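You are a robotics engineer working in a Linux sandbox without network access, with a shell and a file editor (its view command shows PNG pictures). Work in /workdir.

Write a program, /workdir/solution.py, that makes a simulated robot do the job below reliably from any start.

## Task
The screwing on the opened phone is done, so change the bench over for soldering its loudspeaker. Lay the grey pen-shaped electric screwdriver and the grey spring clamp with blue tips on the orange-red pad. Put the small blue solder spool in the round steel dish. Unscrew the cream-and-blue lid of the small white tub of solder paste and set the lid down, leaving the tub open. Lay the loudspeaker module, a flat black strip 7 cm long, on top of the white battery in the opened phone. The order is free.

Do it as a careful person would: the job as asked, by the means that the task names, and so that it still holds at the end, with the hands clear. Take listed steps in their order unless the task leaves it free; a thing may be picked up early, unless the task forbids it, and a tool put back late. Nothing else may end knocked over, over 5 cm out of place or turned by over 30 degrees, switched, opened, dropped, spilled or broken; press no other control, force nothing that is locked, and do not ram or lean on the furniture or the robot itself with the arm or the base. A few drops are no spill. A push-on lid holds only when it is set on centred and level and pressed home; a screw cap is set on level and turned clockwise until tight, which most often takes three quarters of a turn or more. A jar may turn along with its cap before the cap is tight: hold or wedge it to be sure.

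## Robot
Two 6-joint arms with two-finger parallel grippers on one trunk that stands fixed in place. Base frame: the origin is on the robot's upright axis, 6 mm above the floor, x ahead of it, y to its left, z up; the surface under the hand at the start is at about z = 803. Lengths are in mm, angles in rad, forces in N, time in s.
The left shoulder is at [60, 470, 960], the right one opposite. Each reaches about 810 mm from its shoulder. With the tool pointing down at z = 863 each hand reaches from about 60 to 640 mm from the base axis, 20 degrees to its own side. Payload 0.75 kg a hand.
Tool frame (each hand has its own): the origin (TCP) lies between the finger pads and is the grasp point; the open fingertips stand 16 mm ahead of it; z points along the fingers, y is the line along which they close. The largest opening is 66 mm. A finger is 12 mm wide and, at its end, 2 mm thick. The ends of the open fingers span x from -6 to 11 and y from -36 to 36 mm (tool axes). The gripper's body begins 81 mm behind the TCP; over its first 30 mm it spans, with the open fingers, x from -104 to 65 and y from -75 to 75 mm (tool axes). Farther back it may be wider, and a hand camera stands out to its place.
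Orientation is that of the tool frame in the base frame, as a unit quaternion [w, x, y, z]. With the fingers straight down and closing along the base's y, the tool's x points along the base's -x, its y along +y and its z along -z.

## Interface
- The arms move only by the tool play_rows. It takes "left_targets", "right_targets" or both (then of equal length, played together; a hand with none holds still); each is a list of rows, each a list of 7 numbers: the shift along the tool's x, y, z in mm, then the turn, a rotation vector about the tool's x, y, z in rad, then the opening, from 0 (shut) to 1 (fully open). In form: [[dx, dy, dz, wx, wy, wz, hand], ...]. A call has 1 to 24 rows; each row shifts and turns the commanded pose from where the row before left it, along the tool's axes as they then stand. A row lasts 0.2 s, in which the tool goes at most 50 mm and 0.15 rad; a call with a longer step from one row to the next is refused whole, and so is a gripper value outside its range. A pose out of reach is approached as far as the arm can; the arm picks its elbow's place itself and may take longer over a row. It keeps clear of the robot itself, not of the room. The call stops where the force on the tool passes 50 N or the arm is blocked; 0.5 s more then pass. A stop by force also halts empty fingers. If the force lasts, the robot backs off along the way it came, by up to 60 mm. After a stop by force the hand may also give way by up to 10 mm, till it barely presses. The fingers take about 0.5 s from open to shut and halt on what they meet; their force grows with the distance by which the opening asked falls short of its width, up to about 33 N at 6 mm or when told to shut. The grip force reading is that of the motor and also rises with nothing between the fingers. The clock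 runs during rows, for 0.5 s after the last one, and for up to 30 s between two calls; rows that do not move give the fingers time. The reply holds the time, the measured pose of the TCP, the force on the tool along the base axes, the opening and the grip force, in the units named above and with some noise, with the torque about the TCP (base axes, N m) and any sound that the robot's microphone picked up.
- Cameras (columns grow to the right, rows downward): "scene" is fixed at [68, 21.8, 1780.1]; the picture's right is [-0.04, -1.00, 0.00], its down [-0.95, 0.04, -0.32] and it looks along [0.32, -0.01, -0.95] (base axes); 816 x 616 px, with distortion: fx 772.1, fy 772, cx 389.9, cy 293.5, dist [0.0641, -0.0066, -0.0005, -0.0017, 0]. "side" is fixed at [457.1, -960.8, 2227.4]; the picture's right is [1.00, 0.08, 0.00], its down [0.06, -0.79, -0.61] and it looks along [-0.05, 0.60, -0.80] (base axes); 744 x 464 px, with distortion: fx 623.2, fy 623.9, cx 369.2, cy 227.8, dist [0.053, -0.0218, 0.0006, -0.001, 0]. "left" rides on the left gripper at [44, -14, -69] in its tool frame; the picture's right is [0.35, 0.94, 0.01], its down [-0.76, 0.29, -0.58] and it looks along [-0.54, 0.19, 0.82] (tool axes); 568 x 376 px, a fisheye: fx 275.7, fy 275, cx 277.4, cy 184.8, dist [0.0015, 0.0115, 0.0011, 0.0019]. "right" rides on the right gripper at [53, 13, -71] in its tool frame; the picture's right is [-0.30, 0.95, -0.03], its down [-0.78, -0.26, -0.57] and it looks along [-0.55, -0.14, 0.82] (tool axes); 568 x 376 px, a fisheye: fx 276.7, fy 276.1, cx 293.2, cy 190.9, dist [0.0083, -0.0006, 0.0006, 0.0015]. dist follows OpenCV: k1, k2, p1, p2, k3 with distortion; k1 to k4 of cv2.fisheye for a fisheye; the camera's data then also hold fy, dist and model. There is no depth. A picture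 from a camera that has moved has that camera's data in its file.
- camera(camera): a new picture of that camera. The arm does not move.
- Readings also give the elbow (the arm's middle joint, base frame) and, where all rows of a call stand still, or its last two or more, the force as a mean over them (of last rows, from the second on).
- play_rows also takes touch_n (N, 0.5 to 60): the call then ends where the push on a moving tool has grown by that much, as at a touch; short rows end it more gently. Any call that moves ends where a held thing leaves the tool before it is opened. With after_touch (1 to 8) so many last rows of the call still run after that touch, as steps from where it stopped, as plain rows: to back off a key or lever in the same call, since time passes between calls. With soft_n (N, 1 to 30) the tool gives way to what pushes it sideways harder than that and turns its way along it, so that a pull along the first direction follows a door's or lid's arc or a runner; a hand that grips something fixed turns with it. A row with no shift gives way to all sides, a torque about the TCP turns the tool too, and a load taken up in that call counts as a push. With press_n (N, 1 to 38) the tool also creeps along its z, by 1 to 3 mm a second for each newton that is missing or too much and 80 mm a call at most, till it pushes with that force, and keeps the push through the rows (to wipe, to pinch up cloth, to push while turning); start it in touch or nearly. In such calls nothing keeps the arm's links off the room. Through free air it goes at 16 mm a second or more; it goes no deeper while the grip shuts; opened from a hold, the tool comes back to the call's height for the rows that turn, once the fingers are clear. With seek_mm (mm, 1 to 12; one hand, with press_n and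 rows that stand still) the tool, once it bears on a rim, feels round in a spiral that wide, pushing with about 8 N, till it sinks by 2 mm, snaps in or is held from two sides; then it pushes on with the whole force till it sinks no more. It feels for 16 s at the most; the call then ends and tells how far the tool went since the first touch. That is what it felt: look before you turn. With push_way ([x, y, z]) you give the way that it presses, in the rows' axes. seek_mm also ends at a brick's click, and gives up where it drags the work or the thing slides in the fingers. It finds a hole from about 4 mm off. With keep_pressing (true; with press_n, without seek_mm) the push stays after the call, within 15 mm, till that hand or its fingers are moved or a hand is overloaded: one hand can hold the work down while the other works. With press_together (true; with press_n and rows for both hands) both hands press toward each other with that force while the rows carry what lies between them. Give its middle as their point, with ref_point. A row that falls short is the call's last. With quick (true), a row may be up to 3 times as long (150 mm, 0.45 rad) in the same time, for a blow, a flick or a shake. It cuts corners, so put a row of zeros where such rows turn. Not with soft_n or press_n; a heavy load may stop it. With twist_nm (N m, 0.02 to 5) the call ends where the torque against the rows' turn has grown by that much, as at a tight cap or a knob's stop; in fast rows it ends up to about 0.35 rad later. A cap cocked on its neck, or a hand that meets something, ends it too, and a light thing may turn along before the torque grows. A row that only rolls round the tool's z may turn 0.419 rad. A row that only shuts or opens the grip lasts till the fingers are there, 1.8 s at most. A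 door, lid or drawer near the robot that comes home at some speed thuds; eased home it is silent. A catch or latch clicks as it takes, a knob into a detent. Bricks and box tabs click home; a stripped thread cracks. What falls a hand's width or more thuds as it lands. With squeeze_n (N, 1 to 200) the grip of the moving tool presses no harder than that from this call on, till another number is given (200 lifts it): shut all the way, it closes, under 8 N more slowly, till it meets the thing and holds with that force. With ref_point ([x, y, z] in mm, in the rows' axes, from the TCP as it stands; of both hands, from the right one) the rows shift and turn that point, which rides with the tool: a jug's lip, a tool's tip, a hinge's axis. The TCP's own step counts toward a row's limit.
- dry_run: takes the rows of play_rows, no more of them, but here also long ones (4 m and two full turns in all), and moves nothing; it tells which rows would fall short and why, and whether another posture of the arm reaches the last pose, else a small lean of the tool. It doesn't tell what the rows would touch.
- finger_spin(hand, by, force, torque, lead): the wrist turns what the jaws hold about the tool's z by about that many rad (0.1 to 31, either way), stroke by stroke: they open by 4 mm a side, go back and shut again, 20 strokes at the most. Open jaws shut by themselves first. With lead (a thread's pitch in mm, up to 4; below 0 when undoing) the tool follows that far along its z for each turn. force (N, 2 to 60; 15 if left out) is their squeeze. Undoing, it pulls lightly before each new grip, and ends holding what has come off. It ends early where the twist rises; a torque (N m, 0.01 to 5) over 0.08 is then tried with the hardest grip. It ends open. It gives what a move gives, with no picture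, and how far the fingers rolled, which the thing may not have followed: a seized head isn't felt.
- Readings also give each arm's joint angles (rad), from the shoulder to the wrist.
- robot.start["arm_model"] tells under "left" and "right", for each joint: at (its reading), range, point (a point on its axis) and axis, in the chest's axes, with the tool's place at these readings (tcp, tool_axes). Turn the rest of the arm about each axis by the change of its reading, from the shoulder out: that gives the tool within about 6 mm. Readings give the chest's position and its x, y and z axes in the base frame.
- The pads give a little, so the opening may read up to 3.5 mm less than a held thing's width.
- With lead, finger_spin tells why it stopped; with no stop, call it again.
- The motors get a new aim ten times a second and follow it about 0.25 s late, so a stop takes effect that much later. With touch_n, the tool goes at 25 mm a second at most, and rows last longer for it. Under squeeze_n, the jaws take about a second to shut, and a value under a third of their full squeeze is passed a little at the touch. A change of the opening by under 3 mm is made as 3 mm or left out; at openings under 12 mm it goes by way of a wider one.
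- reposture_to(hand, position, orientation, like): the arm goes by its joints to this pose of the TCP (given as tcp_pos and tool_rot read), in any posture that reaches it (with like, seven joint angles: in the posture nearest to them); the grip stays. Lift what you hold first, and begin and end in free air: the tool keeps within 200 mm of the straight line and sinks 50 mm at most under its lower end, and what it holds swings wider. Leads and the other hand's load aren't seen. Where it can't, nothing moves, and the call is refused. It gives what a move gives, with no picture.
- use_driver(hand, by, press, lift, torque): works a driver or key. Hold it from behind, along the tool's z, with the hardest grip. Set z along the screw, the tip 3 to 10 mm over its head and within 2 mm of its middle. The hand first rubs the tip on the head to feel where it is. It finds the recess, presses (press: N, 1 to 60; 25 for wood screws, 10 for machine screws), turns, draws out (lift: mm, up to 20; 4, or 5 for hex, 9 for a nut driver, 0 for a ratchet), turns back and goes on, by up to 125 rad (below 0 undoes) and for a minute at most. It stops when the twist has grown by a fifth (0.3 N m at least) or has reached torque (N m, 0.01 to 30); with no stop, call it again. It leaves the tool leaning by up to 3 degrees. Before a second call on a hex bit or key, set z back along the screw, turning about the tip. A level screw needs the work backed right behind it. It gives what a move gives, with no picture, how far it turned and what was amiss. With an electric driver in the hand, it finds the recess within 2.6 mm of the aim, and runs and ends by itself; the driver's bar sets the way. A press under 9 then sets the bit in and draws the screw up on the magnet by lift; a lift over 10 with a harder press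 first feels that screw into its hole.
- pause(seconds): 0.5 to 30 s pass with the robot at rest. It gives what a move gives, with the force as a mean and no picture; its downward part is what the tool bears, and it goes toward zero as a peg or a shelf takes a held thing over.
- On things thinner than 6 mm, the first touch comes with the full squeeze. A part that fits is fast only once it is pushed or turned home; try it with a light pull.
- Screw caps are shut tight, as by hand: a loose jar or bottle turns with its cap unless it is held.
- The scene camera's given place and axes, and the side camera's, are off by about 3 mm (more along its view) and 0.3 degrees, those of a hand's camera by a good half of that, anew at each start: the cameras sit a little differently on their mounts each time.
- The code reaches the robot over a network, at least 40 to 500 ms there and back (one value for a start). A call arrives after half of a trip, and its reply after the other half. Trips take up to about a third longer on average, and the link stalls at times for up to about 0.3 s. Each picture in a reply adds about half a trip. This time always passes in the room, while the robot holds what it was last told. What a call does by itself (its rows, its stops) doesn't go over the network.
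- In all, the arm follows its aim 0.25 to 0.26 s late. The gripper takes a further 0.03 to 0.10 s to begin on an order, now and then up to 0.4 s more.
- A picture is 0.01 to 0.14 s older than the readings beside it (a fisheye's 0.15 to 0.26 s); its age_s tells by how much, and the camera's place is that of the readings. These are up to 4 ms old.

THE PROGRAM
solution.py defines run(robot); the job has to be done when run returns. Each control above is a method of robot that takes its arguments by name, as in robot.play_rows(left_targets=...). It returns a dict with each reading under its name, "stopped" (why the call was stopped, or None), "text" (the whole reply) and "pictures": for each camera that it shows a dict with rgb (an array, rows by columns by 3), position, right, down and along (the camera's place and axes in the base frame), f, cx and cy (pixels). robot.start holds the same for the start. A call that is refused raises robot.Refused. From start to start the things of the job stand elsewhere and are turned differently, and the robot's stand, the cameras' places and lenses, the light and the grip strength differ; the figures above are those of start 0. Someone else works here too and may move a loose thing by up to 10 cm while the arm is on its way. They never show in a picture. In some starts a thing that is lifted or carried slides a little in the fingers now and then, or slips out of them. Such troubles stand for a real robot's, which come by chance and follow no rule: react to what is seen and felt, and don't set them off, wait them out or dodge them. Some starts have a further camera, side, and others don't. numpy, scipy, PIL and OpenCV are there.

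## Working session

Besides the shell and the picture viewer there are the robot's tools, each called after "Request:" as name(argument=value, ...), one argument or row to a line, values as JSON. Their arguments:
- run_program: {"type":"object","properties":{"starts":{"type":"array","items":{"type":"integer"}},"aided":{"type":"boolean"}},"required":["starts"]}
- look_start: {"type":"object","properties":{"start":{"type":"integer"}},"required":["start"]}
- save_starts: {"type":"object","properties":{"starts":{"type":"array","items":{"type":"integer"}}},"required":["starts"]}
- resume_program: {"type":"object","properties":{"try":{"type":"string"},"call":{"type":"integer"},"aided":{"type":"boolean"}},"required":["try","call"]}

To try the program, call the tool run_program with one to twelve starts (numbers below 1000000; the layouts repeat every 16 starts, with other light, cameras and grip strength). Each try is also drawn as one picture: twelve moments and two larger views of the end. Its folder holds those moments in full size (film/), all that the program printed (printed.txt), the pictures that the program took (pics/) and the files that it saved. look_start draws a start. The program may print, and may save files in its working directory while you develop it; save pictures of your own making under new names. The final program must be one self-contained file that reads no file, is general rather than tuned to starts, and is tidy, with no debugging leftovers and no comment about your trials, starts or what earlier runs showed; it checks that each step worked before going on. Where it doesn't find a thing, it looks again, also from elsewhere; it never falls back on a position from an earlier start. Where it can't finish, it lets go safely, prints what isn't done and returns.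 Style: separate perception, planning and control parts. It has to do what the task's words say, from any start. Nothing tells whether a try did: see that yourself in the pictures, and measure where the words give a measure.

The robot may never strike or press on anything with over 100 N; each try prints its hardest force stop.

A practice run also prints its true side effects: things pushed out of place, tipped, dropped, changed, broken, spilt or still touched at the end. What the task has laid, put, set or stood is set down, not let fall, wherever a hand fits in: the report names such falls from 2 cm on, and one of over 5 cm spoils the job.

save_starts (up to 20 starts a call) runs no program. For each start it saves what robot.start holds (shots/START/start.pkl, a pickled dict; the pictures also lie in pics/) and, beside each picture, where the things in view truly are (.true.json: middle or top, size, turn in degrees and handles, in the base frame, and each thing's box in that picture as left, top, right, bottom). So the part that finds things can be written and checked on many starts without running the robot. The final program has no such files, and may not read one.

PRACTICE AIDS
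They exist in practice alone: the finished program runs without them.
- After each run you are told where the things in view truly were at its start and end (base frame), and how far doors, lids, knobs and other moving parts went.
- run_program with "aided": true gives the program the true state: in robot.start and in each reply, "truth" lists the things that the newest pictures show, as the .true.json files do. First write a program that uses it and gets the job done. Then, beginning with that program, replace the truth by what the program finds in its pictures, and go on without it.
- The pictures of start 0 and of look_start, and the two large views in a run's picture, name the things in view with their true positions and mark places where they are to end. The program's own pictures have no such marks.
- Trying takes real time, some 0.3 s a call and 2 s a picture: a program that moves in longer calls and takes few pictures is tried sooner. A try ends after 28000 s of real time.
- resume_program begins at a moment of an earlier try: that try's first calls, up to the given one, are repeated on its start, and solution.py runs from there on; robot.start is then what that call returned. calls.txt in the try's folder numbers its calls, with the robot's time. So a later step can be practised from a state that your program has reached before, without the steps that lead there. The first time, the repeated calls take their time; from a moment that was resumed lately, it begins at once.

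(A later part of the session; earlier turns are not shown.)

Request:
run_program(
  starts=[68,69,70,71,72,73,74,75,76,77,78,80],
)

```text
start 68: the program ran to its end; ended at 510 s after 184 calls; force stops 0; side effects: none; picture: runs/034_start68/film.png
truly, at the start (base frame, mm): electric screwdriver middle [376.0, -187.0, 807.0], turned -88.0 degrees; heat pad middle [516.0, -127.0, 813.0], turned -96.0 degrees; solder spool middle [357.0, 62.0, 811.0], turned 37.0 degrees; parts dish top [344.0, 256.0, 800.0], turned -89.0 degrees; solder paste tub middle [352.0, 113.0, 806.0], turned -82.0 degrees; loudspeaker module middle [361.0, -4.0, 799.0], turned -6.0 degrees; phone battery middle [324.0, -94.0, 805.0], turned -92.0 degrees; spring clamp middle [302.0, -323.0, 804.0], turned -8.0 degrees; red test probe middle [390.0, -13.0, 1020.0], turned 98.0 degrees; tub lid middle [352.0, 113.0, 818.0], turned -43.0 degrees; loosen button middle [377.0, -200.0, 817.0], slid to -0.0 (shut 0.0, open 1.0); plastic washer middle [402.0, 95.0, 799.0], turned 96.0 degrees; tighten button middle [376.0, -183.0, 817.0], slid to -0.0 (shut 0.0, open 1.0); wire offcut middle [415.0, 157.0, 798.0], turned -117.0 degrees; hex bolt middle [438.0, 110.0, 804.0], turned -88.0 degrees; small circuit board middle [400.0, 60.0, 799.0], turned -41.0 degrees
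truly, at the end (base frame, mm): electric screwdriver middle [515.0, -114.0, 823.0], turned -150.0 degrees; heat pad middle [516.0, -126.0, 813.0], turned -96.0 degrees; solder spool middle [330.0, 253.0, 815.0], turned 78.0 degrees; parts dish top [339.0, 255.0, 800.0], turned -88.0 degrees; solder paste tub middle [351.0, 112.0, 806.0], turned -82.0 degrees; loudspeaker module middle [324.0, -92.0, 809.0], turned -93.0 degrees; phone battery middle [323.0, -94.0, 805.0], turned -92.0 degrees; spring clamp middle [514.0, -164.0, 820.0], turned 19.0 degrees; alcohol sprayer middle [288.0, -482.0, 812.0], turned -2.0 degrees; spray trigger middle [270.0, -526.0, 808.0], turned to -0.0 degrees (shut 0.0, open 22.0); cotton bud middle [272.0, -465.0, 799.0], turned -64.0 degrees; white cable middle [378.0, -453.0, 803.0]; long driver bit middle [255.0, -417.0, 799.0], turned -46.0 degrees; yellow toothbrush middle [367.0, -402.0, 803.0], turned -14.0 degrees; needle probe middle [388.0, -370.0, 803.0], turned -10.0 degrees; orange pliers middle [376.0, -582.0, 802.0], turned -10.0 degrees
truly, parts that move: loosen button slides from 0 (shut) to 1 (open) mm: -0 at the start, -0 to -0 on the way, -0 at the end; tighten button slides from 0 (shut) to 1 (open) mm: -0 at the start, -0 to -0 on the way, -0 at the end; clamp arm turns from 0 (shut) to 26 (open) degrees: -0 at the start, -0 to -0 on the way, -0 at the end; spray trigger turns from 0 (shut) to 22 (open) degrees: -0 at the start, -0 to -0 on the way, -0 at the end; sprung jaw slides from 0 (shut) to 15 (open) mm: -0 at the start, -0 to -0 on the way, -0 at the end; screwdriver bit turns from 0 (shut) to 360 (open) degrees: 0 at the start, 0 to 0 on the way, 0 at the end; tweezers leg turns from 0 (shut) to 4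 (open) degrees: -0 at the start, -0 to -0 on the way, -0 at the end; tweezers leg turns from 0 (shut) to 2 (open) degrees: -0 at the start, -0 to -0 on the way, -0 at the end
The bench is changed over.

start 69: the program ran to its end; ended at 565 s after 201 calls; force stops 0; side effects: none; picture: runs/034_start69/film.png
truly, at the start (base frame, mm): electric screwdriver middle [445.0, -96.0, 822.0], turned -78.0 degrees; heat pad middle [574.0, -9.0, 828.0], turned -85.0 degrees; solder spool middle [328.0, 130.0, 826.0], turned -9.0 degrees; parts dish top [332.0, 344.0, 814.0], turned -102.0 degrees; solder paste tub middle [375.0, 194.0, 821.0], turned -98.0 degrees; loudspeaker module middle [396.0, 84.0, 814.0], turned 5.0 degrees; phone battery middle [376.0, -12.0, 820.0], turned -81.0 degrees; spring clamp middle [391.0, -248.0, 818.0], turned 0.0 degrees; tighten button middle [445.0, -92.0, 832.0], slid to -0.0 (shut 0.0, open 1.0); opened phone middle [379.0, -26.0, 820.0], turned -81.0 degrees; padded envelope middle [385.0, -46.0, 813.0], turned -96.0 degrees; loosen button middle [449.0, -109.0, 832.0], slid to -0.0 (shut 0.0, open 1.0); red test probe middle [426.0, 81.0, 1038.0], turned 110.0 degrees; lint-free wipe middle [397.0, -185.0, 815.0], its own corners [[349.0, -157.0, 812.0], [361.0, -228.0, 812.0], [445.0, -213.0, 812.0], [434.0, -146.0, 812.0]], 100% lying open; screwdriver bit middle [427.0, -11.0, 823.0], turned to 0.0 degrees (shut 0.0, open 360.0); microscope head middle [470.0, 94.0, 1167.0], slid to -0.0 (shut -21.0, open 21.0)
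truly, at the end (base frame, mm): electric screwdriver middle [563.0, -15.0, 839.0], turned -130.0 degrees; heat pad middle [571.0, -11.0, 828.0], turned -84.0 degrees; solder spool middle [332.0, 352.0, 830.0], turned 4.0 degrees; parts dish top [336.0, 343.0, 814.0], turned -103.0 degrees; solder paste tub middle [379.0, 193.0, 821.0], turned -100.0 degrees; loudspeaker module middle [379.0, -10.0, 824.0], turned -77.0 degrees; phone battery middle [375.0, -13.0, 820.0], turned -81.0 degrees; spring clamp middle [605.0, -46.0, 835.0], turned -131.0 degrees; spray trigger middle [390.0, -461.0, 824.0], turned to -0.0 degrees (shut 0.0, open 22.0); alcohol sprayer middle [387.0, -414.0, 829.0], turned 24.0 degrees; parts dish middle [336.0, 343.0, 823.0], turned -103.0 degrees; cotton bud middle [395.0, -340.0, 814.0], turned -23.0 degrees; thin rubber ring middle [360.0, -284.0, 813.0], turned -85.0 degrees; orange pliers middle [520.0, -489.0, 816.0], turned 1.0 degrees; pliers arm middle [527.0, -500.0, 817.0], turned to -0.0 degrees (shut 0.0, open 28.0); tub lid middle [343.0, 254.0, 814.0], turned -161.0 degrees
truly, parts that move: tighten button slides from 0 (shut) to 1 (open) mm: -0 at the start, -0 to -0 on the way, -0 at the end; loosen button slides from 0 (shut) to 1 (open) mm: -0 at the start, -0 to -0 on the way, -0 at the end; screwdriver bit turns from 0 (shut) to 360 (open) degrees: 0 at the start, 0 to 0 on the way, 0 at the end; microscope head slides from -21 (shut) to 21 (open) mm: -0 at the start, -0 to -0 on the way, -0 at the end; spray trigger turns from 0 (shut) to 22 (open) degrees: -0 at the start, -0 to -0 on the way, -0 at the end; pliers arm turns from 0 (shut) to 28 (open) degrees: -0 at the start, -0 to -0 on the way, -0 at the end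; sprung jaw slides from 0 (shut) to 15 (open) mm: -0 at the start, -0 to -0 on the way, -0 at the end; clamp arm turns from 0 (shut) to 26 (open) degrees: -0 at the start, -0 to -0 on the way, -0 at the end
The bench is changed over.

start 70: the program ran to its end; ended at 571 s after 192 calls; force stops 0; side effects: none; picture: runs/034_start70/film.png
truly, at the start (base frame, mm): electric screwdriver middle [383.0, -176.0, 706.0], turned -89.0 degrees; heat pad middle [508.0, -125.0, 712.0], turned -97.0 degrees; solder spool middle [357.0, 57.0, 709.0], turned 78.0 degrees; parts dish top [376.0, 227.0, 699.0], turned -88.0 degrees; solder paste tub middle [348.0, 104.0, 706.0], turned -110.0 degrees; loudspeaker module middle [373.0, -14.0, 699.0], turned -7.0 degrees; phone battery middle [339.0, -93.0, 704.0], turned -93.0 degrees; spring clamp middle [307.0, -291.0, 703.0], turned -11.0 degrees; red test probe middle [398.0, -22.0, 893.0], turned 89.0 degrees; microscope head middle [438.0, -19.0, 1006.0], slid to -0.0 (shut -19.0, open 19.0); focus knob middle [515.0, 8.0, 1006.0], turned to -0.0 degrees (shut -150.0, open 150.0); tub lid middle [348.0, 104.0, 715.0], turned -66.0 degrees; hex bolt middle [409.0, 99.0, 703.0], turned -38.0 degrees; flat screwdriver middle [477.0, 182.0, 721.0], turned -93.0 degrees; plastic washer middle [410.0, 73.0, 699.0], turned -85.0 degrees; sprung jaw middle [473.0, 138.0, 709.0], slid to -0.0 (shut 0.0, open 14.0)
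truly, at the end (base frame, mm): electric screwdriver middle [535.0, -120.0, 719.0], turned -120.0 degrees; heat pad middle [508.0, -124.0, 712.0], turned -97.0 degrees; solder spool middle [364.0, 224.0, 713.0], turned 97.0 degrees; parts dish top [372.0, 225.0, 699.0], turned -87.0 degrees; solder paste tub middle [348.0, 103.0, 706.0], turned -108.0 degrees; loudspeaker module middle [340.0, -91.0, 708.0], turned 83.0 degrees; phone battery middle [338.0, -92.0, 704.0], turned -93.0 degrees; spring clamp middle [472.0, -140.0, 719.0], turned 70.0 degrees; alcohol sprayer middle [289.0, -442.0, 712.0], turned 8.0 degrees; spray trigger middle [280.0, -482.0, 708.0], turned to -0.0 degrees (shut 0.0, open 22.0); orange pliers middle [378.0, -524.0, 701.0], turned -11.0 degrees; pliers arm middle [381.0, -533.0, 701.0], turned to -0.0 degrees (shut 0.0, open 28.0); cotton bud middle [298.0, -375.0, 699.0], turned -34.0 degrees; white cable middle [405.0, -413.0, 702.0]; yellow toothbrush middle [373.0, -364.0, 702.0], turned -15.0 degrees; 9 V battery middle [399.0, -616.0, 720.0], turned -114.0 degrees
truly, parts that move: microscope head slides from -19 (shut) to 19 (open) mm: -0 at the start, -0 to -0 on the way, -0 at the end; focus knob turns from -150 (shut) to 150 (open) degrees: -0 at the start, -0 to -0 on the way, -0 at the end; sprung jaw slides from 0 (shut) to 14 (open) mm: -0 at the start, -0 to -0 on the way, -0 at the end; loosen button slides from 0 (shut) to 1 (open) mm: -0 at the start, -0 to -0 on the way, -0 at the end; tighten button slides from 0 (shut) to 1 (open) mm: -0 at the start, -0 to -0 on the way, -0 at the end; tweezers leg turns from 0 (shut) to 4 (open) degrees: -0 at the start, -0 to -0 on the way, -0 at the end; tweezers leg turns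 from 0 (shut) to 2 (open) degrees: -0 at the start, -0 to -0 on the way, -0 at the end; spray trigger turns from 0 (shut) to 22 (open) degrees: -0 at the start, -0 to -0 on the way, -0 at the end
The bench is changed over.

start 71: the program ran to its end; ended at 548 s after 187 calls; force stops 0; side effects: none; picture: runs/034_start71/film.png
truly, at the start (base frame, mm): electric screwdriver middle [388.0, -50.0, 717.0], turned -76.0 degrees; heat pad middle [499.0, 28.0, 723.0], turned -84.0 degrees; solder spool middle [322.0, 142.0, 721.0], turned -167.0 degrees; parts dish top [297.0, 327.0, 711.0], turned -81.0 degrees; solder paste tub middle [304.0, 203.0, 717.0], turned -95.0 degrees; loudspeaker module middle [342.0, 107.0, 710.0], turned 6.0 degrees; phone battery middle [326.0, 21.0, 715.0], turned -80.0 degrees; spring clamp middle [339.0, -182.0, 714.0], turned 2.0 degrees; focus knob middle [477.0, 161.0, 1020.0], turned to -0.0 degrees (shut -150.0, open 150.0); red test probe middle [368.0, 104.0, 907.0], turned 108.0 degrees; microscope head middle [406.0, 116.0, 1020.0], slid to -0.0 (shut -19.0, open 19.0); tighten button middle [388.0, -47.0, 726.0], slid to -0.0 (shut 0.0, open 1.0); loosen button middle [391.0, -62.0, 726.0], slid to -0.0 (shut 0.0, open 1.0); opened phone middle [328.0, 9.0, 715.0], turned -80.0 degrees; padded envelope middle [334.0, -8.0, 710.0], turned -95.0 degrees; heat-shrink sleeve middle [458.0, -57.0, 728.0], turned -123.0 degrees
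truly, at the end (base frame, mm): electric screwdriver middle [498.0, 30.0, 732.0], turned -130.0 degrees; heat pad middle [499.0, 28.0, 723.0], turned -84.0 degrees; solder spool middle [303.0, 317.0, 725.0], turned -146.0 degrees; parts dish top [299.0, 325.0, 711.0], turned -80.0 degrees; solder paste tub middle [305.0, 203.0, 717.0], turned -95.0 degrees; loudspeaker module middle [324.0, 22.0, 719.0], turned 100.0 degrees; phone battery middle [327.0, 22.0, 715.0], turned -80.0 degrees; spring clamp middle [528.0, -2.0, 728.0], turned -120.0 degrees; spray trigger middle [360.0, -365.0, 719.0], turned to -0.0 degrees (shut 0.0, open 22.0); parts dish middle [299.0, 325.0, 718.0], turned -80.0 degrees; alcohol sprayer middle [369.0, -324.0, 723.0], turned 8.0 degrees; 9 V battery middle [491.0, -471.0, 731.0], turned -69.0 degrees; pliers arm middle [467.0, -403.0, 712.0], turned to -0.0 degrees (shut 0.0, open 28.0); orange pliers middle [461.0, -394.0, 712.0], turned 2.0 degrees; button middle [501.0, -619.0, 759.0], slid to -0.0 (shut 0.0, open 1.0); red jumper lead middle [449.0, 364.0, 715.0]
truly, parts that move: focus knob turns from -150 (shut) to 150 (open) degrees: -0 at the start, -0 to -0 on the way, -0 at the end; microscope head slides from -19 (shut) to 19 (open) mm: -0 at the start, -0 to -0 on the way, -0 at the end; tighten button slides from 0 (shut) to 1 (open) mm: -0 at the start, -0 to -0 on the way, -0 at the end; loosen button slides from 0 (shut) to 1 (open) mm: -0 at the start, -0 to -0 on the way, -0 at the end; screwdriver bit turns from 0 (shut) to 360 (open) degrees: 0 at the start, 0 to 0 on the way, 0 at the end; spray trigger turns from 0 (shut) to 22 (open) degrees: -0 at the start, -0 to -0 on the way, -0 at the end; button slides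 from 0 (shut) to 1 (open) mm: -0 at the start, -0 to -0 on the way, -0 at the end; pliers arm turns from 0 (shut) to 28 (open) degrees: -0 at the start, -0 to -0 on the way, -0 at the end
The bench is changed over.

start 72: the program ran to its end; ended at 508 s after 183 calls; force stops 0; side effects: none; picture: runs/034_start72/film.png
truly, at the start (base frame, mm): electric screwdriver middle [336.0, -86.0, 804.0], turned -84.0 degrees; heat pad middle [469.0, -18.0, 810.0], turned -92.0 degrees; solder spool middle [273.0, 141.0, 809.0], turned 73.0 degrees; parts dish top [293.0, 355.0, 797.0], turned -92.0 degrees; solder paste tub middle [295.0, 211.0, 803.0], turned -81.0 degrees; loudspeaker module middle [309.0, 92.0, 796.0], turned -2.0 degrees; phone battery middle [278.0, 0.0, 802.0], turned -88.0 degrees; spring clamp middle [262.0, -223.0, 801.0], turned -6.0 degrees; red test probe middle [337.0, 86.0, 1013.0], turned 93.0 degrees; microscope head middle [381.0, 93.0, 1138.0], slid to -0.0 (shut -21.0, open 21.0); focus knob middle [465.0, 131.0, 1138.0], turned to -0.0 degrees (shut -150.0, open 150.0); tighten button middle [336.0, -83.0, 814.0], slid to -0.0 (shut 0.0, open 1.0); loosen button middle [338.0, -99.0, 813.0], slid to -0.0 (shut 0.0, open 1.0); heat-shrink sleeve middle [411.0, -104.0, 815.0], turned -131.0 degrees; flat screwdriver middle [405.0, 320.0, 821.0], turned -88.0 degrees; tub lid middle [295.0, 211.0, 814.0], turned -38.0 degrees
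truly, at the end (base frame, mm): electric screwdriver middle [491.0, -11.0, 819.0], turned -120.0 degrees; heat pad middle [469.0, -18.0, 810.0], turned -92.0 degrees; solder spool middle [284.0, 346.0, 813.0], turned 101.0 degrees; parts dish top [290.0, 354.0, 797.0], turned -93.0 degrees; solder paste tub middle [295.0, 207.0, 803.0], turned -81.0 degrees; loudspeaker module middle [279.0, 0.0, 806.0], turned 92.0 degrees; phone battery middle [280.0, 0.0, 802.0], turned -88.0 degrees; spring clamp middle [431.0, -24.0, 818.0], turned -109.0 degrees; spray trigger middle [257.0, -426.0, 806.0], turned to -0.0 degrees (shut 0.0, open 22.0); pliers arm middle [368.0, -484.0, 799.0], turned to 0.0 degrees (shut 0.0, open 28.0); orange pliers middle [363.0, -474.0, 798.0], turned -6.0 degrees; alcohol sprayer middle [274.0, -383.0, 811.0], turned 0.0 degrees; 9 V battery middle [386.0, -577.0, 819.0], turned -118.0 degrees; parts dish middle [290.0, 354.0, 805.0], turned -93.0 degrees; long driver bit middle [239.0, -326.0, 796.0], turned -38.0 degrees; cotton bud middle [260.0, -316.0, 796.0], turned -29.0 degrees
truly, parts that move: microscope head slides from -21 (shut) to 21 (open) mm: -0 at the start, -0 to -0 on the way, -0 at the end; focus knob turns from -150 (shut) to 150 (open) degrees: -0 at the start, -0 to -0 on the way, -0 at the end; tighten button slides from 0 (shut) to 1 (open) mm: -0 at the start, -0 to -0 on the way, -0 at the end; loosen button slides from 0 (shut) to 1 (open) mm: -0 at the start, -0 to -0 on the way, -0 at the end; screwdriver bit turns from 0 (shut) to 360 (open) degrees: 0 at the start, 0 to 0 on the way, 0 at the end; spray trigger turns from 0 (shut) to 22 (open) degrees: -0 at the start, -0 to -0 on the way, -0 at the end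; pliers arm turns from 0 (shut) to 28 (open) degrees: 0 at the start, 0 to 0 on the way, 0 at the end; sprung jaw slides from 0 (shut) to 16 (open) mm: -0 at the start, -0 to -0 on the way, -0 at the end
The bench is changed over.

start 73: the program ran to its end; ended at 804 s after 288 calls; force stops 2, the hardest at 55 N; side effects: none; picture: runs/034_start73/film.png
truly, at the start (base frame, mm): electric screwdriver middle [430.0, -87.0, 737.0], turned -76.0 degrees; heat pad middle [542.0, -8.0, 742.0], turned -84.0 degrees; solder spool middle [344.0, 109.0, 741.0], turned 122.0 degrees; parts dish top [348.0, 295.0, 730.0], turned -88.0 degrees; solder paste tub middle [363.0, 181.0, 736.0], turned -91.0 degrees; loudspeaker module middle [382.0, 72.0, 730.0], turned 6.0 degrees; phone battery middle [367.0, -15.0, 735.0], turned -80.0 degrees; spring clamp middle [380.0, -226.0, 733.0], turned 4.0 degrees; red test probe middle [409.0, 69.0, 928.0], turned 96.0 degrees; microscope head middle [448.0, 82.0, 1043.0], slid to -0.0 (shut -19.0, open 19.0); focus knob middle [519.0, 126.0, 1043.0], turned to -0.0 degrees (shut -150.0, open 150.0); tub lid middle [363.0, 181.0, 746.0], turned -91.0 degrees; flat screwdriver middle [441.0, 290.0, 752.0], turned -80.0 degrees; hex bolt middle [428.0, 187.0, 734.0], turned -76.0 degrees; plastic washer middle [399.0, 166.0, 729.0], turned -72.0 degrees; sprung jaw middle [446.0, 246.0, 740.0], slid to -0.0 (shut 0.0, open 14.0)
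truly, at the end (base frame, mm): electric screwdriver middle [541.0, -3.0, 751.0], turned -131.0 degrees; heat pad middle [541.0, -7.0, 742.0], turned -84.0 degrees; solder spool middle [344.0, 284.0, 745.0], turned 146.0 degrees; parts dish top [349.0, 292.0, 730.0], turned -87.0 degrees; solder paste tub middle [362.0, 179.0, 736.0], turned 142.0 degrees; loudspeaker module middle [363.0, -15.0, 739.0], turned 64.0 degrees; phone battery middle [365.0, -14.0, 735.0], turned -80.0 degrees; spring clamp middle [567.0, -44.0, 748.0], turned -122.0 degrees; spray trigger middle [402.0, -405.0, 739.0], turned to -0.0 degrees (shut 0.0, open 22.0); alcohol sprayer middle [411.0, -364.0, 743.0], turned 8.0 degrees; parts dish middle [349.0, 292.0, 738.0], turned -87.0 degrees; long driver bit middle [372.0, -316.0, 730.0], turned -30.0 degrees; cotton bud middle [391.0, -305.0, 730.0], turned -21.0 degrees; 9 V battery middle [524.0, -516.0, 751.0], turned -119.0 degrees; pliers arm middle [510.0, -443.0, 732.0], turned to -0.0 degrees (shut 0.0, open 28.0); orange pliers middle [504.0, -435.0, 731.0], turned 2.0 degrees
truly, parts that move: microscope head slides from -19 (shut) to 19 (open) mm: -0 at the start, -0 to -0 on the way, -0 at the end; focus knob turns from -150 (shut) to 150 (open) degrees: -0 at the start, -0 to -0 on the way, -0 at the end; sprung jaw slides from 0 (shut) to 14 (open) mm: -0 at the start, -0 to -0 on the way, -0 at the end; tighten button slides from 0 (shut) to 1 (open) mm: -0 at the start, -0 to -0 on the way, -0 at the end; loosen button slides from 0 (shut) to 1 (open) mm: -0 at the start, -0 to -0 on the way, -0 at the end; screwdriver bit turns from 0 (shut) to 360 (open) degrees: -0 at the start, -0 to -0 on the way, 0 at the end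; spray trigger turns from 0 (shut) to 22 (open) degrees: -0 at the start, -0 to -0 on the way, -0 at the end; pliers arm turns from 0 (shut) to 28 (open) degrees: -0 at the start, -0 to -0 on the way, -0 at the end
Trying to open the tub and set its lid down: something holds the right hand back.
Trying to open the tub and set its lid down: stopped in row 3 (right hand): the force on the tool passed its limit at 55 N (the readings are from after the stop); the commanded pose is now the measured one.
Trying to open the tub and set its lid down: stopped in row 3 (right hand): the force on the tool passed its limit at 50 N (the readings are from after the stop); the commanded pose is now the measured one.
Trying to open the tub and set its lid down: stopped in row 13 (left hand): the held thing left the tool; the commanded pose is now the measured one.
The bench is changed over.

start 74: the program ran to its end; ended at 506 s after 184 calls; force stops 0; side effects: none; picture: runs/034_start74/film.png
truly, at the start (base frame, mm): electric screwdriver middle [394.0, -98.0, 814.0], turned -81.0 degrees; heat pad middle [526.0, -20.0, 820.0], turned -88.0 degrees; solder spool middle [316.0, 209.0, 818.0], turned -118.0 degrees; parts dish top [322.0, 319.0, 806.0], turned -102.0 degrees; solder paste tub middle [337.0, 145.0, 813.0], turned -100.0 degrees; loudspeaker module middle [356.0, 82.0, 806.0], turned 2.0 degrees; phone battery middle [331.0, -13.0, 812.0], turned -84.0 degrees; spring clamp middle [328.0, -241.0, 811.0], turned -3.0 degrees; red test probe middle [385.0, 77.0, 1027.0], turned 106.0 degrees; microscope head middle [429.0, 87.0, 1155.0], slid to -0.0 (shut -21.0, open 21.0); tighten button middle [394.0, -95.0, 824.0], slid to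 -0.0 (shut 0.0, open 1.0); loosen button middle [397.0, -111.0, 824.0], slid to -0.0 (shut 0.0, open 1.0); padded envelope middle [337.0, -46.0, 805.0], turned -99.0 degrees; opened phone middle [332.0, -26.0, 812.0], turned -84.0 degrees; lint-free wipe middle [341.0, -184.0, 807.0], its own corners [[296.0, -153.0, 805.0], [303.0, -224.0, 805.0], [387.0, -214.0, 805.0], [380.0, -148.0, 805.0]], 100% lying open; screwdriver bit middle [380.0, -14.0, 815.0], turned to 0.0 degrees (shut 0.0, open 360.0)
truly, at the end (base frame, mm): electric screwdriver middle [517.0, -26.0, 831.0], turned -131.0 degrees; heat pad middle [526.0, -20.0, 820.0], turned -88.0 degrees; solder spool middle [333.0, 313.0, 822.0], turned -110.0 degrees; parts dish top [324.0, 318.0, 806.0], turned -103.0 degrees; solder paste tub middle [336.0, 143.0, 813.0], turned -100.0 degrees; loudspeaker module middle [329.0, -14.0, 816.0], turned 89.0 degrees; phone battery middle [333.0, -14.0, 812.0], turned -84.0 degrees; spring clamp middle [560.0, -49.0, 827.0], turned -131.0 degrees; spray trigger middle [335.0, -449.0, 816.0], turned to -0.0 degrees (shut 0.0, open 22.0); alcohol sprayer middle [349.0, -404.0, 821.0], turned 4.0 degrees; long driver bit middle [310.0, -348.0, 806.0], turned -35.0 degrees; cotton bud middle [331.0, -337.0, 806.0], turned -26.0 degrees; pliers arm middle [452.0, -501.0, 809.0], turned to -0.0 degrees (shut 0.0, open 28.0); orange pliers middle [446.0, -490.0, 808.0], turned -3.0 degrees; parts dish middle [324.0, 318.0, 815.0], turned -103.0 degrees; 9 V battery middle [482.0, -596.0, 830.0], turned -78.0 degrees
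truly, parts that move: microscope head slides from -21 (shut) to 21 (open) mm: -0 at the start, -0 to -0 on the way, -0 at the end; tighten button slides from 0 (shut) to 1 (open) mm: -0 at the start, -0 to -0 on the way, -0 at the end; loosen button slides from 0 (shut) to 1 (open) mm: -0 at the start, -0 to -0 on the way, -0 at the end; screwdriver bit turns from 0 (shut) to 360 (open) degrees: 0 at the start, 0 to 0 on the way, 0 at the end; spray trigger turns from 0 (shut) to 22 (open) degrees: -0 at the start, -0 to -0 on the way, -0 at the end; pliers arm turns from 0 (shut) to 28 (open) degrees: -0 at the start, -0 to -0 on the way, -0 at the end; sprung jaw slides from 0 (shut) to 16 (open) mm: -0 at the start, -0 to -0 on the way, -0 at the end; clamp arm turns from 0 (shut) to 26 (open) degrees: -0 at the start, -0 to -0 on the way, -0 at the end
The bench is changed over.

start 75: the program ran to its end; ended at 554 s after 202 calls; force stops 0; side effects: none; picture: runs/034_start75/film.png
truly, at the start (base frame, mm): electric screwdriver middle [431.0, -121.0, 726.0], turned -82.0 degrees; heat pad middle [550.0, -53.0, 732.0], turned -89.0 degrees; solder spool middle [358.0, 78.0, 731.0], turned 5.0 degrees; parts dish top [370.0, 249.0, 720.0], turned -101.0 degrees; solder paste tub middle [374.0, 150.0, 726.0], turned -89.0 degrees; loudspeaker module middle [399.0, 40.0, 720.0], turned 1.0 degrees; phone battery middle [376.0, -43.0, 725.0], turned -85.0 degrees; spring clamp middle [369.0, -248.0, 724.0], turned -4.0 degrees; microscope head middle [465.0, 44.0, 1031.0], slid to -0.0 (shut -19.0, open 19.0); red test probe middle [425.0, 36.0, 917.0], turned 114.0 degrees; focus knob middle [540.0, 82.0, 1031.0], turned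 to -0.0 degrees (shut -150.0, open 150.0); loosen button middle [433.0, -133.0, 735.0], slid to -0.0 (shut 0.0, open 1.0); tighten button middle [431.0, -118.0, 735.0], slid to -0.0 (shut 0.0, open 1.0); lint-free wipe middle [382.0, -197.0, 720.0], its own corners [[342.0, -169.0, 718.0], [348.0, -232.0, 718.0], [423.0, -224.0, 718.0], [417.0, -165.0, 718.0]], 100% lying open; heat-shrink sleeve middle [501.0, -134.0, 737.0], turned -128.0 degrees; padded envelope middle [381.0, -74.0, 719.0], turned -100.0 degrees
truly, at the end (base frame, mm): electric screwdriver middle [550.0, -58.0, 741.0], turned -140.0 degrees; heat pad middle [550.0, -53.0, 732.0], turned -89.0 degrees; solder spool middle [365.0, 256.0, 735.0], turned 25.0 degrees; parts dish top [370.0, 249.0, 720.0], turned -101.0 degrees; solder paste tub middle [373.0, 150.0, 726.0], turned -88.0 degrees; loudspeaker module middle [379.0, -40.0, 728.0], turned -42.0 degrees; phone battery middle [377.0, -42.0, 725.0], turned -85.0 degrees; spring clamp middle [525.0, -25.0, 738.0], turned 20.0 degrees; spray trigger middle [371.0, -433.0, 727.0], turned to -0.0 degrees (shut 0.0, open 22.0); alcohol sprayer middle [384.0, -393.0, 731.0], turned 4.0 degrees; long driver bit middle [348.0, -381.0, 719.0], turned -62.0 degrees; cotton bud middle [363.0, -374.0, 720.0], turned -71.0 degrees; pliers arm middle [476.0, -482.0, 722.0], turned to 0.0 degrees (shut 0.0, open 28.0); orange pliers middle [471.0, -473.0, 721.0], turned -4.0 degrees; 9 V battery middle [506.0, -556.0, 741.0], turned -112.0 degrees; white cable middle [466.0, -365.0, 723.0]
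truly, parts that move: microscope head slides from -19 (shut) to 19 (open) mm: -0 at the start, -0 to -0 on the way, -0 at the end; focus knob turns from -150 (shut) to 150 (open) degrees: -0 at the start, -0 to -0 on the way, -0 at the end; loosen button slides from 0 (shut) to 1 (open) mm: -0 at the start, -0 to -0 on the way, -0 at the end; tighten button slides from 0 (shut) to 1 (open) mm: -0 at the start, -0 to -0 on the way, -0 at the end; spray trigger turns from 0 (shut) to 22 (open) degrees: -0 at the start, -0 to -0 on the way, -0 at the end; pliers arm turns from 0 (shut) to 28 (open) degrees: 0 at the start, 0 to 0 on the way, 0 at the end; sprung jaw slides from 0 (shut) to 14 (open) mm: -0 at the start, -0 to -0 on the way, -0 at the end; clamp arm turns from 0 (shut) to 26 (open) degrees: -0 at the start, -0 to -0 on the way, -0 at the end
Trying to open the tub and set its lid down: stopped in row 10 (left hand): the held thing left the tool; the commanded pose is now the measured one.
The bench is changed over.

start 76: the program ran to its end; ended at 520 s after 188 calls; force stops 0; side effects: none; picture: runs/034_start76/film.png
truly, at the start (base frame, mm): electric screwdriver middle [381.0, -138.0, 825.0], turned -87.0 degrees; heat pad middle [523.0, -75.0, 831.0], turned -95.0 degrees; solder spool middle [318.0, 86.0, 829.0], turned -99.0 degrees; parts dish top [354.0, 321.0, 817.0], turned -96.0 degrees; solder paste tub middle [353.0, 160.0, 824.0], turned -99.0 degrees; loudspeaker module middle [364.0, 48.0, 817.0], turned -5.0 degrees; phone battery middle [328.0, -44.0, 823.0], turned -91.0 degrees; spring clamp middle [313.0, -278.0, 821.0], turned -5.0 degrees; red test probe middle [393.0, 40.0, 1041.0], turned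 91.0 degrees; microscope head middle [439.0, 45.0, 1171.0], slid to -0.0 (shut -21.0, open 21.0); loosen button middle [383.0, -152.0, 835.0], slid to -0.0 (shut 0.0, open 1.0); tighten button middle [382.0, -134.0, 835.0], slid to -0.0 (shut 0.0, open 1.0); tub lid middle [353.0, 160.0, 835.0], turned -99.0 degrees; lint-free wipe middle [318.0, -218.0, 818.0], its own corners [[275.0, -182.0, 815.0], [275.0, -254.0, 815.0], [361.0, -254.0, 815.0], [361.0, -186.0, 815.0]], 100% lying open; focus knob middle [528.0, 79.0, 1171.0], turned to -0.0 degrees (shut -150.0, open 150.0); padded envelope middle [330.0, -78.0, 816.0], turned -106.0 degrees
truly, at the end (base frame, mm): electric screwdriver middle [527.0, -68.0, 841.0], turned -141.0 degrees; heat pad middle [524.0, -75.0, 831.0], turned -95.0 degrees; solder spool middle [365.0, 319.0, 834.0], turned -85.0 degrees; parts dish top [355.0, 321.0, 817.0], turned -96.0 degrees; solder paste tub middle [352.0, 160.0, 824.0], turned -99.0 degrees; loudspeaker module middle [326.0, -44.0, 827.0], turned -91.0 degrees; phone battery middle [326.0, -45.0, 823.0], turned -91.0 degrees; spring clamp middle [541.0, -109.0, 838.0], turned 39.0 degrees; alcohol sprayer middle [300.0, -441.0, 832.0], turned -3.0 degrees; spray trigger middle [280.0, -485.0, 827.0], turned to -0.0 degrees (shut 0.0, open 22.0); long driver bit middle [267.0, -380.0, 817.0], turned -41.0 degrees; orange pliers middle [387.0, -540.0, 819.0], turned -9.0 degrees; cotton bud middle [289.0, -372.0, 817.0], turned -32.0 degrees; pliers arm middle [392.0, -552.0, 819.0], turned to -0.0 degrees (shut 0.0, open 28.0); white cable middle [415.0, -412.0, 820.0]; yellow toothbrush middle [376.0, -357.0, 821.0], turned -13.0 degrees
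truly, parts that move: microscope head slides from -21 (shut) to 21 (open) mm: -0 at the start, -0 to -0 on the way, -0 at the end; loosen button slides from 0 (shut) to 1 (open) mm: -0 at the start, -0 to -0 on the way, -0 at the end; tighten button slides from 0 (shut) to 1 (open) mm: -0 at the start, -0 to -0 on the way, -0 at the end; focus knob turns from -150 (shut) to 150 (open) degrees: -0 at the start, -0 to -0 on the way, -0 at the end; spray trigger turns from 0 (shut) to 22 (open) degrees: -0 at the start, -0 to -0 on the way, -0 at the end; pliers arm turns from 0 (shut) to 28 (open) degrees: -0 at the start, -0 to -0 on the way, -0 at the end; sprung jaw slides from 0 (shut) to 16 (open) mm: -0 at the start, -0 to -0 on the way, -0 at the end; clamp arm turns from 0 (shut) to 26 (open) degrees: -0 at the start, -0 to -0 on the way, -0 at the end
The bench is changed over.

start 77: the program ran to its end; ended at 517 s after 187 calls; force stops 0; side effects: none; picture: runs/034_start77/film.png
truly, at the start (base frame, mm): electric screwdriver middle [403.0, -48.0, 807.0], turned -78.0 degrees; heat pad middle [530.0, 36.0, 813.0], turned -85.0 degrees; solder spool middle [291.0, 174.0, 811.0], turned 11.0 degrees; parts dish top [311.0, 391.0, 799.0], turned -101.0 degrees; solder paste tub middle [304.0, 248.0, 806.0], turned -91.0 degrees; loudspeaker module middle [357.0, 129.0, 799.0], turned 5.0 degrees; phone battery middle [336.0, 33.0, 805.0], turned -81.0 degrees; spring clamp middle [344.0, -193.0, 803.0], turned 0.0 degrees; focus knob middle [509.0, 184.0, 1145.0], turned to -0.0 degrees (shut -150.0, open 150.0); loosen button middle [407.0, -61.0, 816.0], slid to -0.0 (shut 0.0, open 1.0); tighten button middle [403.0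, -45.0, 817.0], slid to -0.0 (shut 0.0, open 1.0); lint-free wipe middle [355.0, -135.0, 800.0], its own corners [[308.0, -107.0, 798.0], [319.0, -177.0, 798.0], [402.0, -163.0, 798.0], [392.0, -98.0, 798.0]], 100% lying open; microscope head middle [429.0, 137.0, 1145.0], slid to -0.0 (shut -21.0, open 21.0); red test probe middle [386.0, 125.0, 1019.0], turned 106.0 degrees; padded envelope middle [344.0, 1.0, 798.0], turned -97.0 degrees; opened phone middle [338.0, 20.0, 805.0], turned -81.0 degrees
truly, at the end (base frame, mm): electric screwdriver middle [522.0, 30.0, 824.0], turned -130.0 degrees; heat pad middle [530.0, 36.0, 813.0], turned -85.0 degrees; solder spool middle [306.0, 400.0, 815.0], turned 30.0 degrees; parts dish top [311.0, 393.0, 799.0], turned -101.0 degrees; solder paste tub middle [302.0, 247.0, 806.0], turned -94.0 degrees; loudspeaker module middle [336.0, 35.0, 809.0], turned 99.0 degrees; phone battery middle [334.0, 35.0, 805.0], turned -81.0 degrees; spring clamp middle [572.0, 21.0, 819.0], turned -121.0 degrees; spray trigger middle [362.0, -399.0, 809.0], turned to -0.0 degrees (shut 0.0, open 22.0); parts dish middle [311.0, 393.0, 808.0], turned -101.0 degrees; alcohol sprayer middle [374.0, -354.0, 814.0], turned 6.0 degrees; long driver bit middle [329.0, -328.0, 799.0], turned -29.0 degrees; pliers arm middle [480.0, -445.0, 802.0], turned to 0.0 degrees (shut 0.0, open 28.0); tub lid middle [302.0, 304.0, 799.0], turned 149.0 degrees; orange pliers middle [474.0, -435.0, 801.0], turned 0.0 degrees; flat screwdriver middle [428.0, 368.0, 823.0], turned -82.0 degrees
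truly, parts that move: focus knob turns from -150 (shut) to 150 (open) degrees: -0 at the start, -0 to -0 on the way, -0 at the end; loosen button slides from 0 (shut) to 1 (open) mm: -0 at the start, -0 to -0 on the way, -0 at the end; tighten button slides from 0 (shut) to 1 (open) mm: -0 at the start, -0 to -0 on the way, -0 at the end; microscope head slides from -21 (shut) to 21 (open) mm: -0 at the start, -0 to -0 on the way, -0 at the end; clamp arm turns from 0 (shut) to 26 (open) degrees: -0 at the start, -0 to -0 on the way, -0 at the end; spray trigger turns from 0 (shut) to 22 (open) degrees: -0 at the start, -0 to -0 on the way, -0 at the end; pliers arm turns from 0 (shut) to 28 (open) degrees: 0 at the start, 0 to 0 on the way, 0 at the end; sprung jaw slides from 0 (shut) to 15 (open) mm: -0 at the start, -0 to -0 on the way, -0 at the end
The bench is changed over.

start 78: the program ran to its end; ended at 504 s after 195 calls; force stops 0; side effects: none; picture: runs/034_start78/film.png
truly, at the start (base frame, mm): electric screwdriver middle [362.0, -56.0, 744.0], turned -86.0 degrees; heat pad middle [488.0, 5.0, 749.0], turned -93.0 degrees; solder spool middle [319.0, 170.0, 748.0], turned 101.0 degrees; parts dish top [316.0, 324.0, 737.0], turned -78.0 degrees; solder paste tub middle [329.0, 224.0, 743.0], turned -81.0 degrees; loudspeaker module middle [341.0, 112.0, 736.0], turned -3.0 degrees; phone battery middle [310.0, 27.0, 742.0], turned -89.0 degrees; spring clamp middle [289.0, -181.0, 740.0], turned -8.0 degrees; red test probe middle [367.0, 105.0, 939.0], turned 97.0 degrees; focus knob middle [487.0, 144.0, 1056.0], turned to -0.0 degrees (shut -150.0, open 150.0); microscope head middle [408.0, 111.0, 1056.0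], slid to -0.0 (shut -19.0, open 19.0); flat screwdriver middle [437.0, 322.0, 758.0], turned -90.0 degrees; sprung jaw middle [436.0, 276.0, 746.0], slid to -0.0 (shut 0.0, open 14.0); board holder middle [461.0, 274.0, 743.0], turned -6.0 degrees; blank card middle [429.0, 306.0, 735.0], turned -93.0 degrees; loosen button middle [363.0, -68.0, 752.0], slid to -0.0 (shut 0.0, open 1.0)
truly, at the end (base frame, mm): electric screwdriver middle [483.0, 6.0, 759.0], turned -141.0 degrees; heat pad middle [488.0, 6.0, 749.0], turned -93.0 degrees; solder spool middle [310.0, 315.0, 752.0], turned 135.0 degrees; parts dish top [315.0, 322.0, 737.0], turned -78.0 degrees; solder paste tub middle [332.0, 223.0, 743.0], turned -81.0 degrees; loudspeaker module middle [310.0, 29.0, 745.0], turned 91.0 degrees; phone battery middle [309.0, 28.0, 742.0], turned -89.0 degrees; spring clamp middle [515.0, -29.0, 755.0], turned -143.0 degrees; 9 V battery middle [405.0, -507.0, 758.0], turned -65.0 degrees; spray trigger middle [280.0, -371.0, 745.0], turned to -0.0 degrees (shut 0.0, open 22.0); pliers arm middle [382.0, -428.0, 739.0], turned to -0.0 degrees (shut 0.0, open 28.0); orange pliers middle [378.0, -418.0, 738.0], turned -8.0 degrees; button middle [380.0, -653.0, 786.0], slid to -0.0 (shut 0.0, open 1.0); alcohol sprayer middle [296.0, -331.0, 750.0], turned -1.0 degrees; parts dish middle [315.0, 322.0, 744.0], turned -78.0 degrees; tub lid middle [398.0, 361.0, 736.0], turned 168.0 degrees
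truly, parts that move: focus knob turns from -150 (shut) to 150 (open) degrees: -0 at the start, -0 to -0 on the way, -0 at the end; microscope head slides from -19 (shut) to 19 (open) mm: -0 at the start, -0 to -0 on the way, -0 at the end; sprung jaw slides from 0 (shut) to 14 (open) mm: -0 at the start, -0 to -0 on the way, -0 at the end; loosen button slides from 0 (shut) to 1 (open) mm: -0 at the start, -0 to -0 on the way, -0 at the end; tighten button slides from 0 (shut) to 1 (open) mm: -0 at the start, -0 to -0 on the way, -0 at the end; screwdriver bit turns from 0 (shut) to 360 (open) degrees: 0 at the start, 0 to 0 on the way, 0 at the end; pliers arm turns from 0 (shut) to 28 (open) degrees: -0 at the start, -0 to -0 on the way, -0 at the end; spray trigger turns from 0 (shut) to 22 (open) degrees: -0 at the start, -0 to -0 on the way, -0 at the end
The bench is changed over.

start 80: the program ran to its end; ended at 550 s after 188 calls; force stops 0; side effects: none; picture: runs/034_start80/film.png
truly, at the start (base frame, mm): electric screwdriver middle [413.0, -95.0, 812.0], turned -80.0 degrees; heat pad middle [545.0, -15.0, 819.0], turned -87.0 degrees; solder spool middle [339.0, 233.0, 816.0], turned -147.0 degrees; parts dish top [338.0, 329.0, 805.0], turned -74.0 degrees; solder paste tub middle [358.0, 116.0, 812.0], turned -82.0 degrees; loudspeaker module middle [373.0, 86.0, 805.0], turned 3.0 degrees; phone battery middle [349.0, -10.0, 810.0], turned -84.0 degrees; spring clamp middle [348.0, -240.0, 810.0], turned -2.0 degrees; red test probe middle [402.0, 81.0, 1027.0], turned 108.0 degrees; microscope head middle [446.0, 92.0, 1156.0], slid to -0.0 (shut -21.0, open 21.0); tighten button middle [414.0, -91.0, 822.0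], slid to -0.0 (shut 0.0, open 1.0); loosen button middle [416.0, -108.0, 822.0], slid to -0.0 (shut 0.0, open 1.0); tub lid middle [358.0, 116.0, 823.0], turned -82.0 degrees; opened phone middle [350.0, -23.0, 810.0], turned -84.0 degrees; padded envelope middle [356.0, -43.0, 804.0], turned -99.0 degrees; screwdriver bit middle [398.0, -10.0, 813.0], turned to -0.0 degrees (shut 0.0, open 360.0)
truly, at the end (base frame, mm): electric screwdriver middle [549.0, -14.0, 829.0], turned -130.0 degrees; heat pad middle [545.0, -15.0, 819.0], turned -87.0 degrees; solder spool middle [348.0, 316.0, 821.0], turned -140.0 degrees; parts dish top [342.0, 325.0, 805.0], turned -74.0 degrees; solder paste tub middle [351.0, 139.0, 812.0], turned -83.0 degrees; loudspeaker module middle [347.0, -10.0, 815.0], turned -85.0 degrees; phone battery middle [347.0, -10.0, 810.0], turned -84.0 degrees; spring clamp middle [509.0, -6.0, 827.0], turned -131.0 degrees; spray trigger middle [358.0, -449.0, 815.0], turned to -0.0 degrees (shut 0.0, open 22.0); alcohol sprayer middle [372.0, -403.0, 820.0], turned 4.0 degrees; long driver bit middle [332.0, -347.0, 805.0], turned -34.0 degrees; parts dish middle [342.0, 325.0, 813.0], turned -74.0 degrees; cotton bud middle [353.0, -336.0, 805.0], turned -25.0 degrees; pliers arm middle [476.0, -500.0, 807.0], turned to -0.0 degrees (shut 0.0, open 28.0); orange pliers middle [470.0, -489.0, 807.0], turned -2.0 degrees; thin rubber ring middle [321.0, -279.0, 804.0], turned -87.0 degrees
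truly, parts that move: microscope head slides from -21 (shut) to 21 (open) mm: -0 at the start, -0 to -0 on the way, -0 at the end; tighten button slides from 0 (shut) to 1 (open) mm: -0 at the start, -0 to -0 on the way, -0 at the end; loosen button slides from 0 (shut) to 1 (open) mm: -0 at the start, -0 to -0 on the way, -0 at the end; screwdriver bit turns from 0 (shut) to 360 (open) degrees: -0 at the start, -0 to -0 on the way, -0 at the end; spray trigger turns from 0 (shut) to 22 (open) degrees: -0 at the start, -0 to -0 on the way, -0 at the end; pliers arm turns from 0 (shut) to 28 (open) degrees: -0 at the start, -0 to -0 on the way, -0 at the end; sprung jaw slides from 0 (shut) to 15 (open) mm: -0 at the start, -0 to -0 on the way, -0 at the end; clamp arm turns from 0 (shut) to 26 (open) degrees: -0 at the start, -0 to -0 on the way, -0 at the end
The bench is changed over.
```

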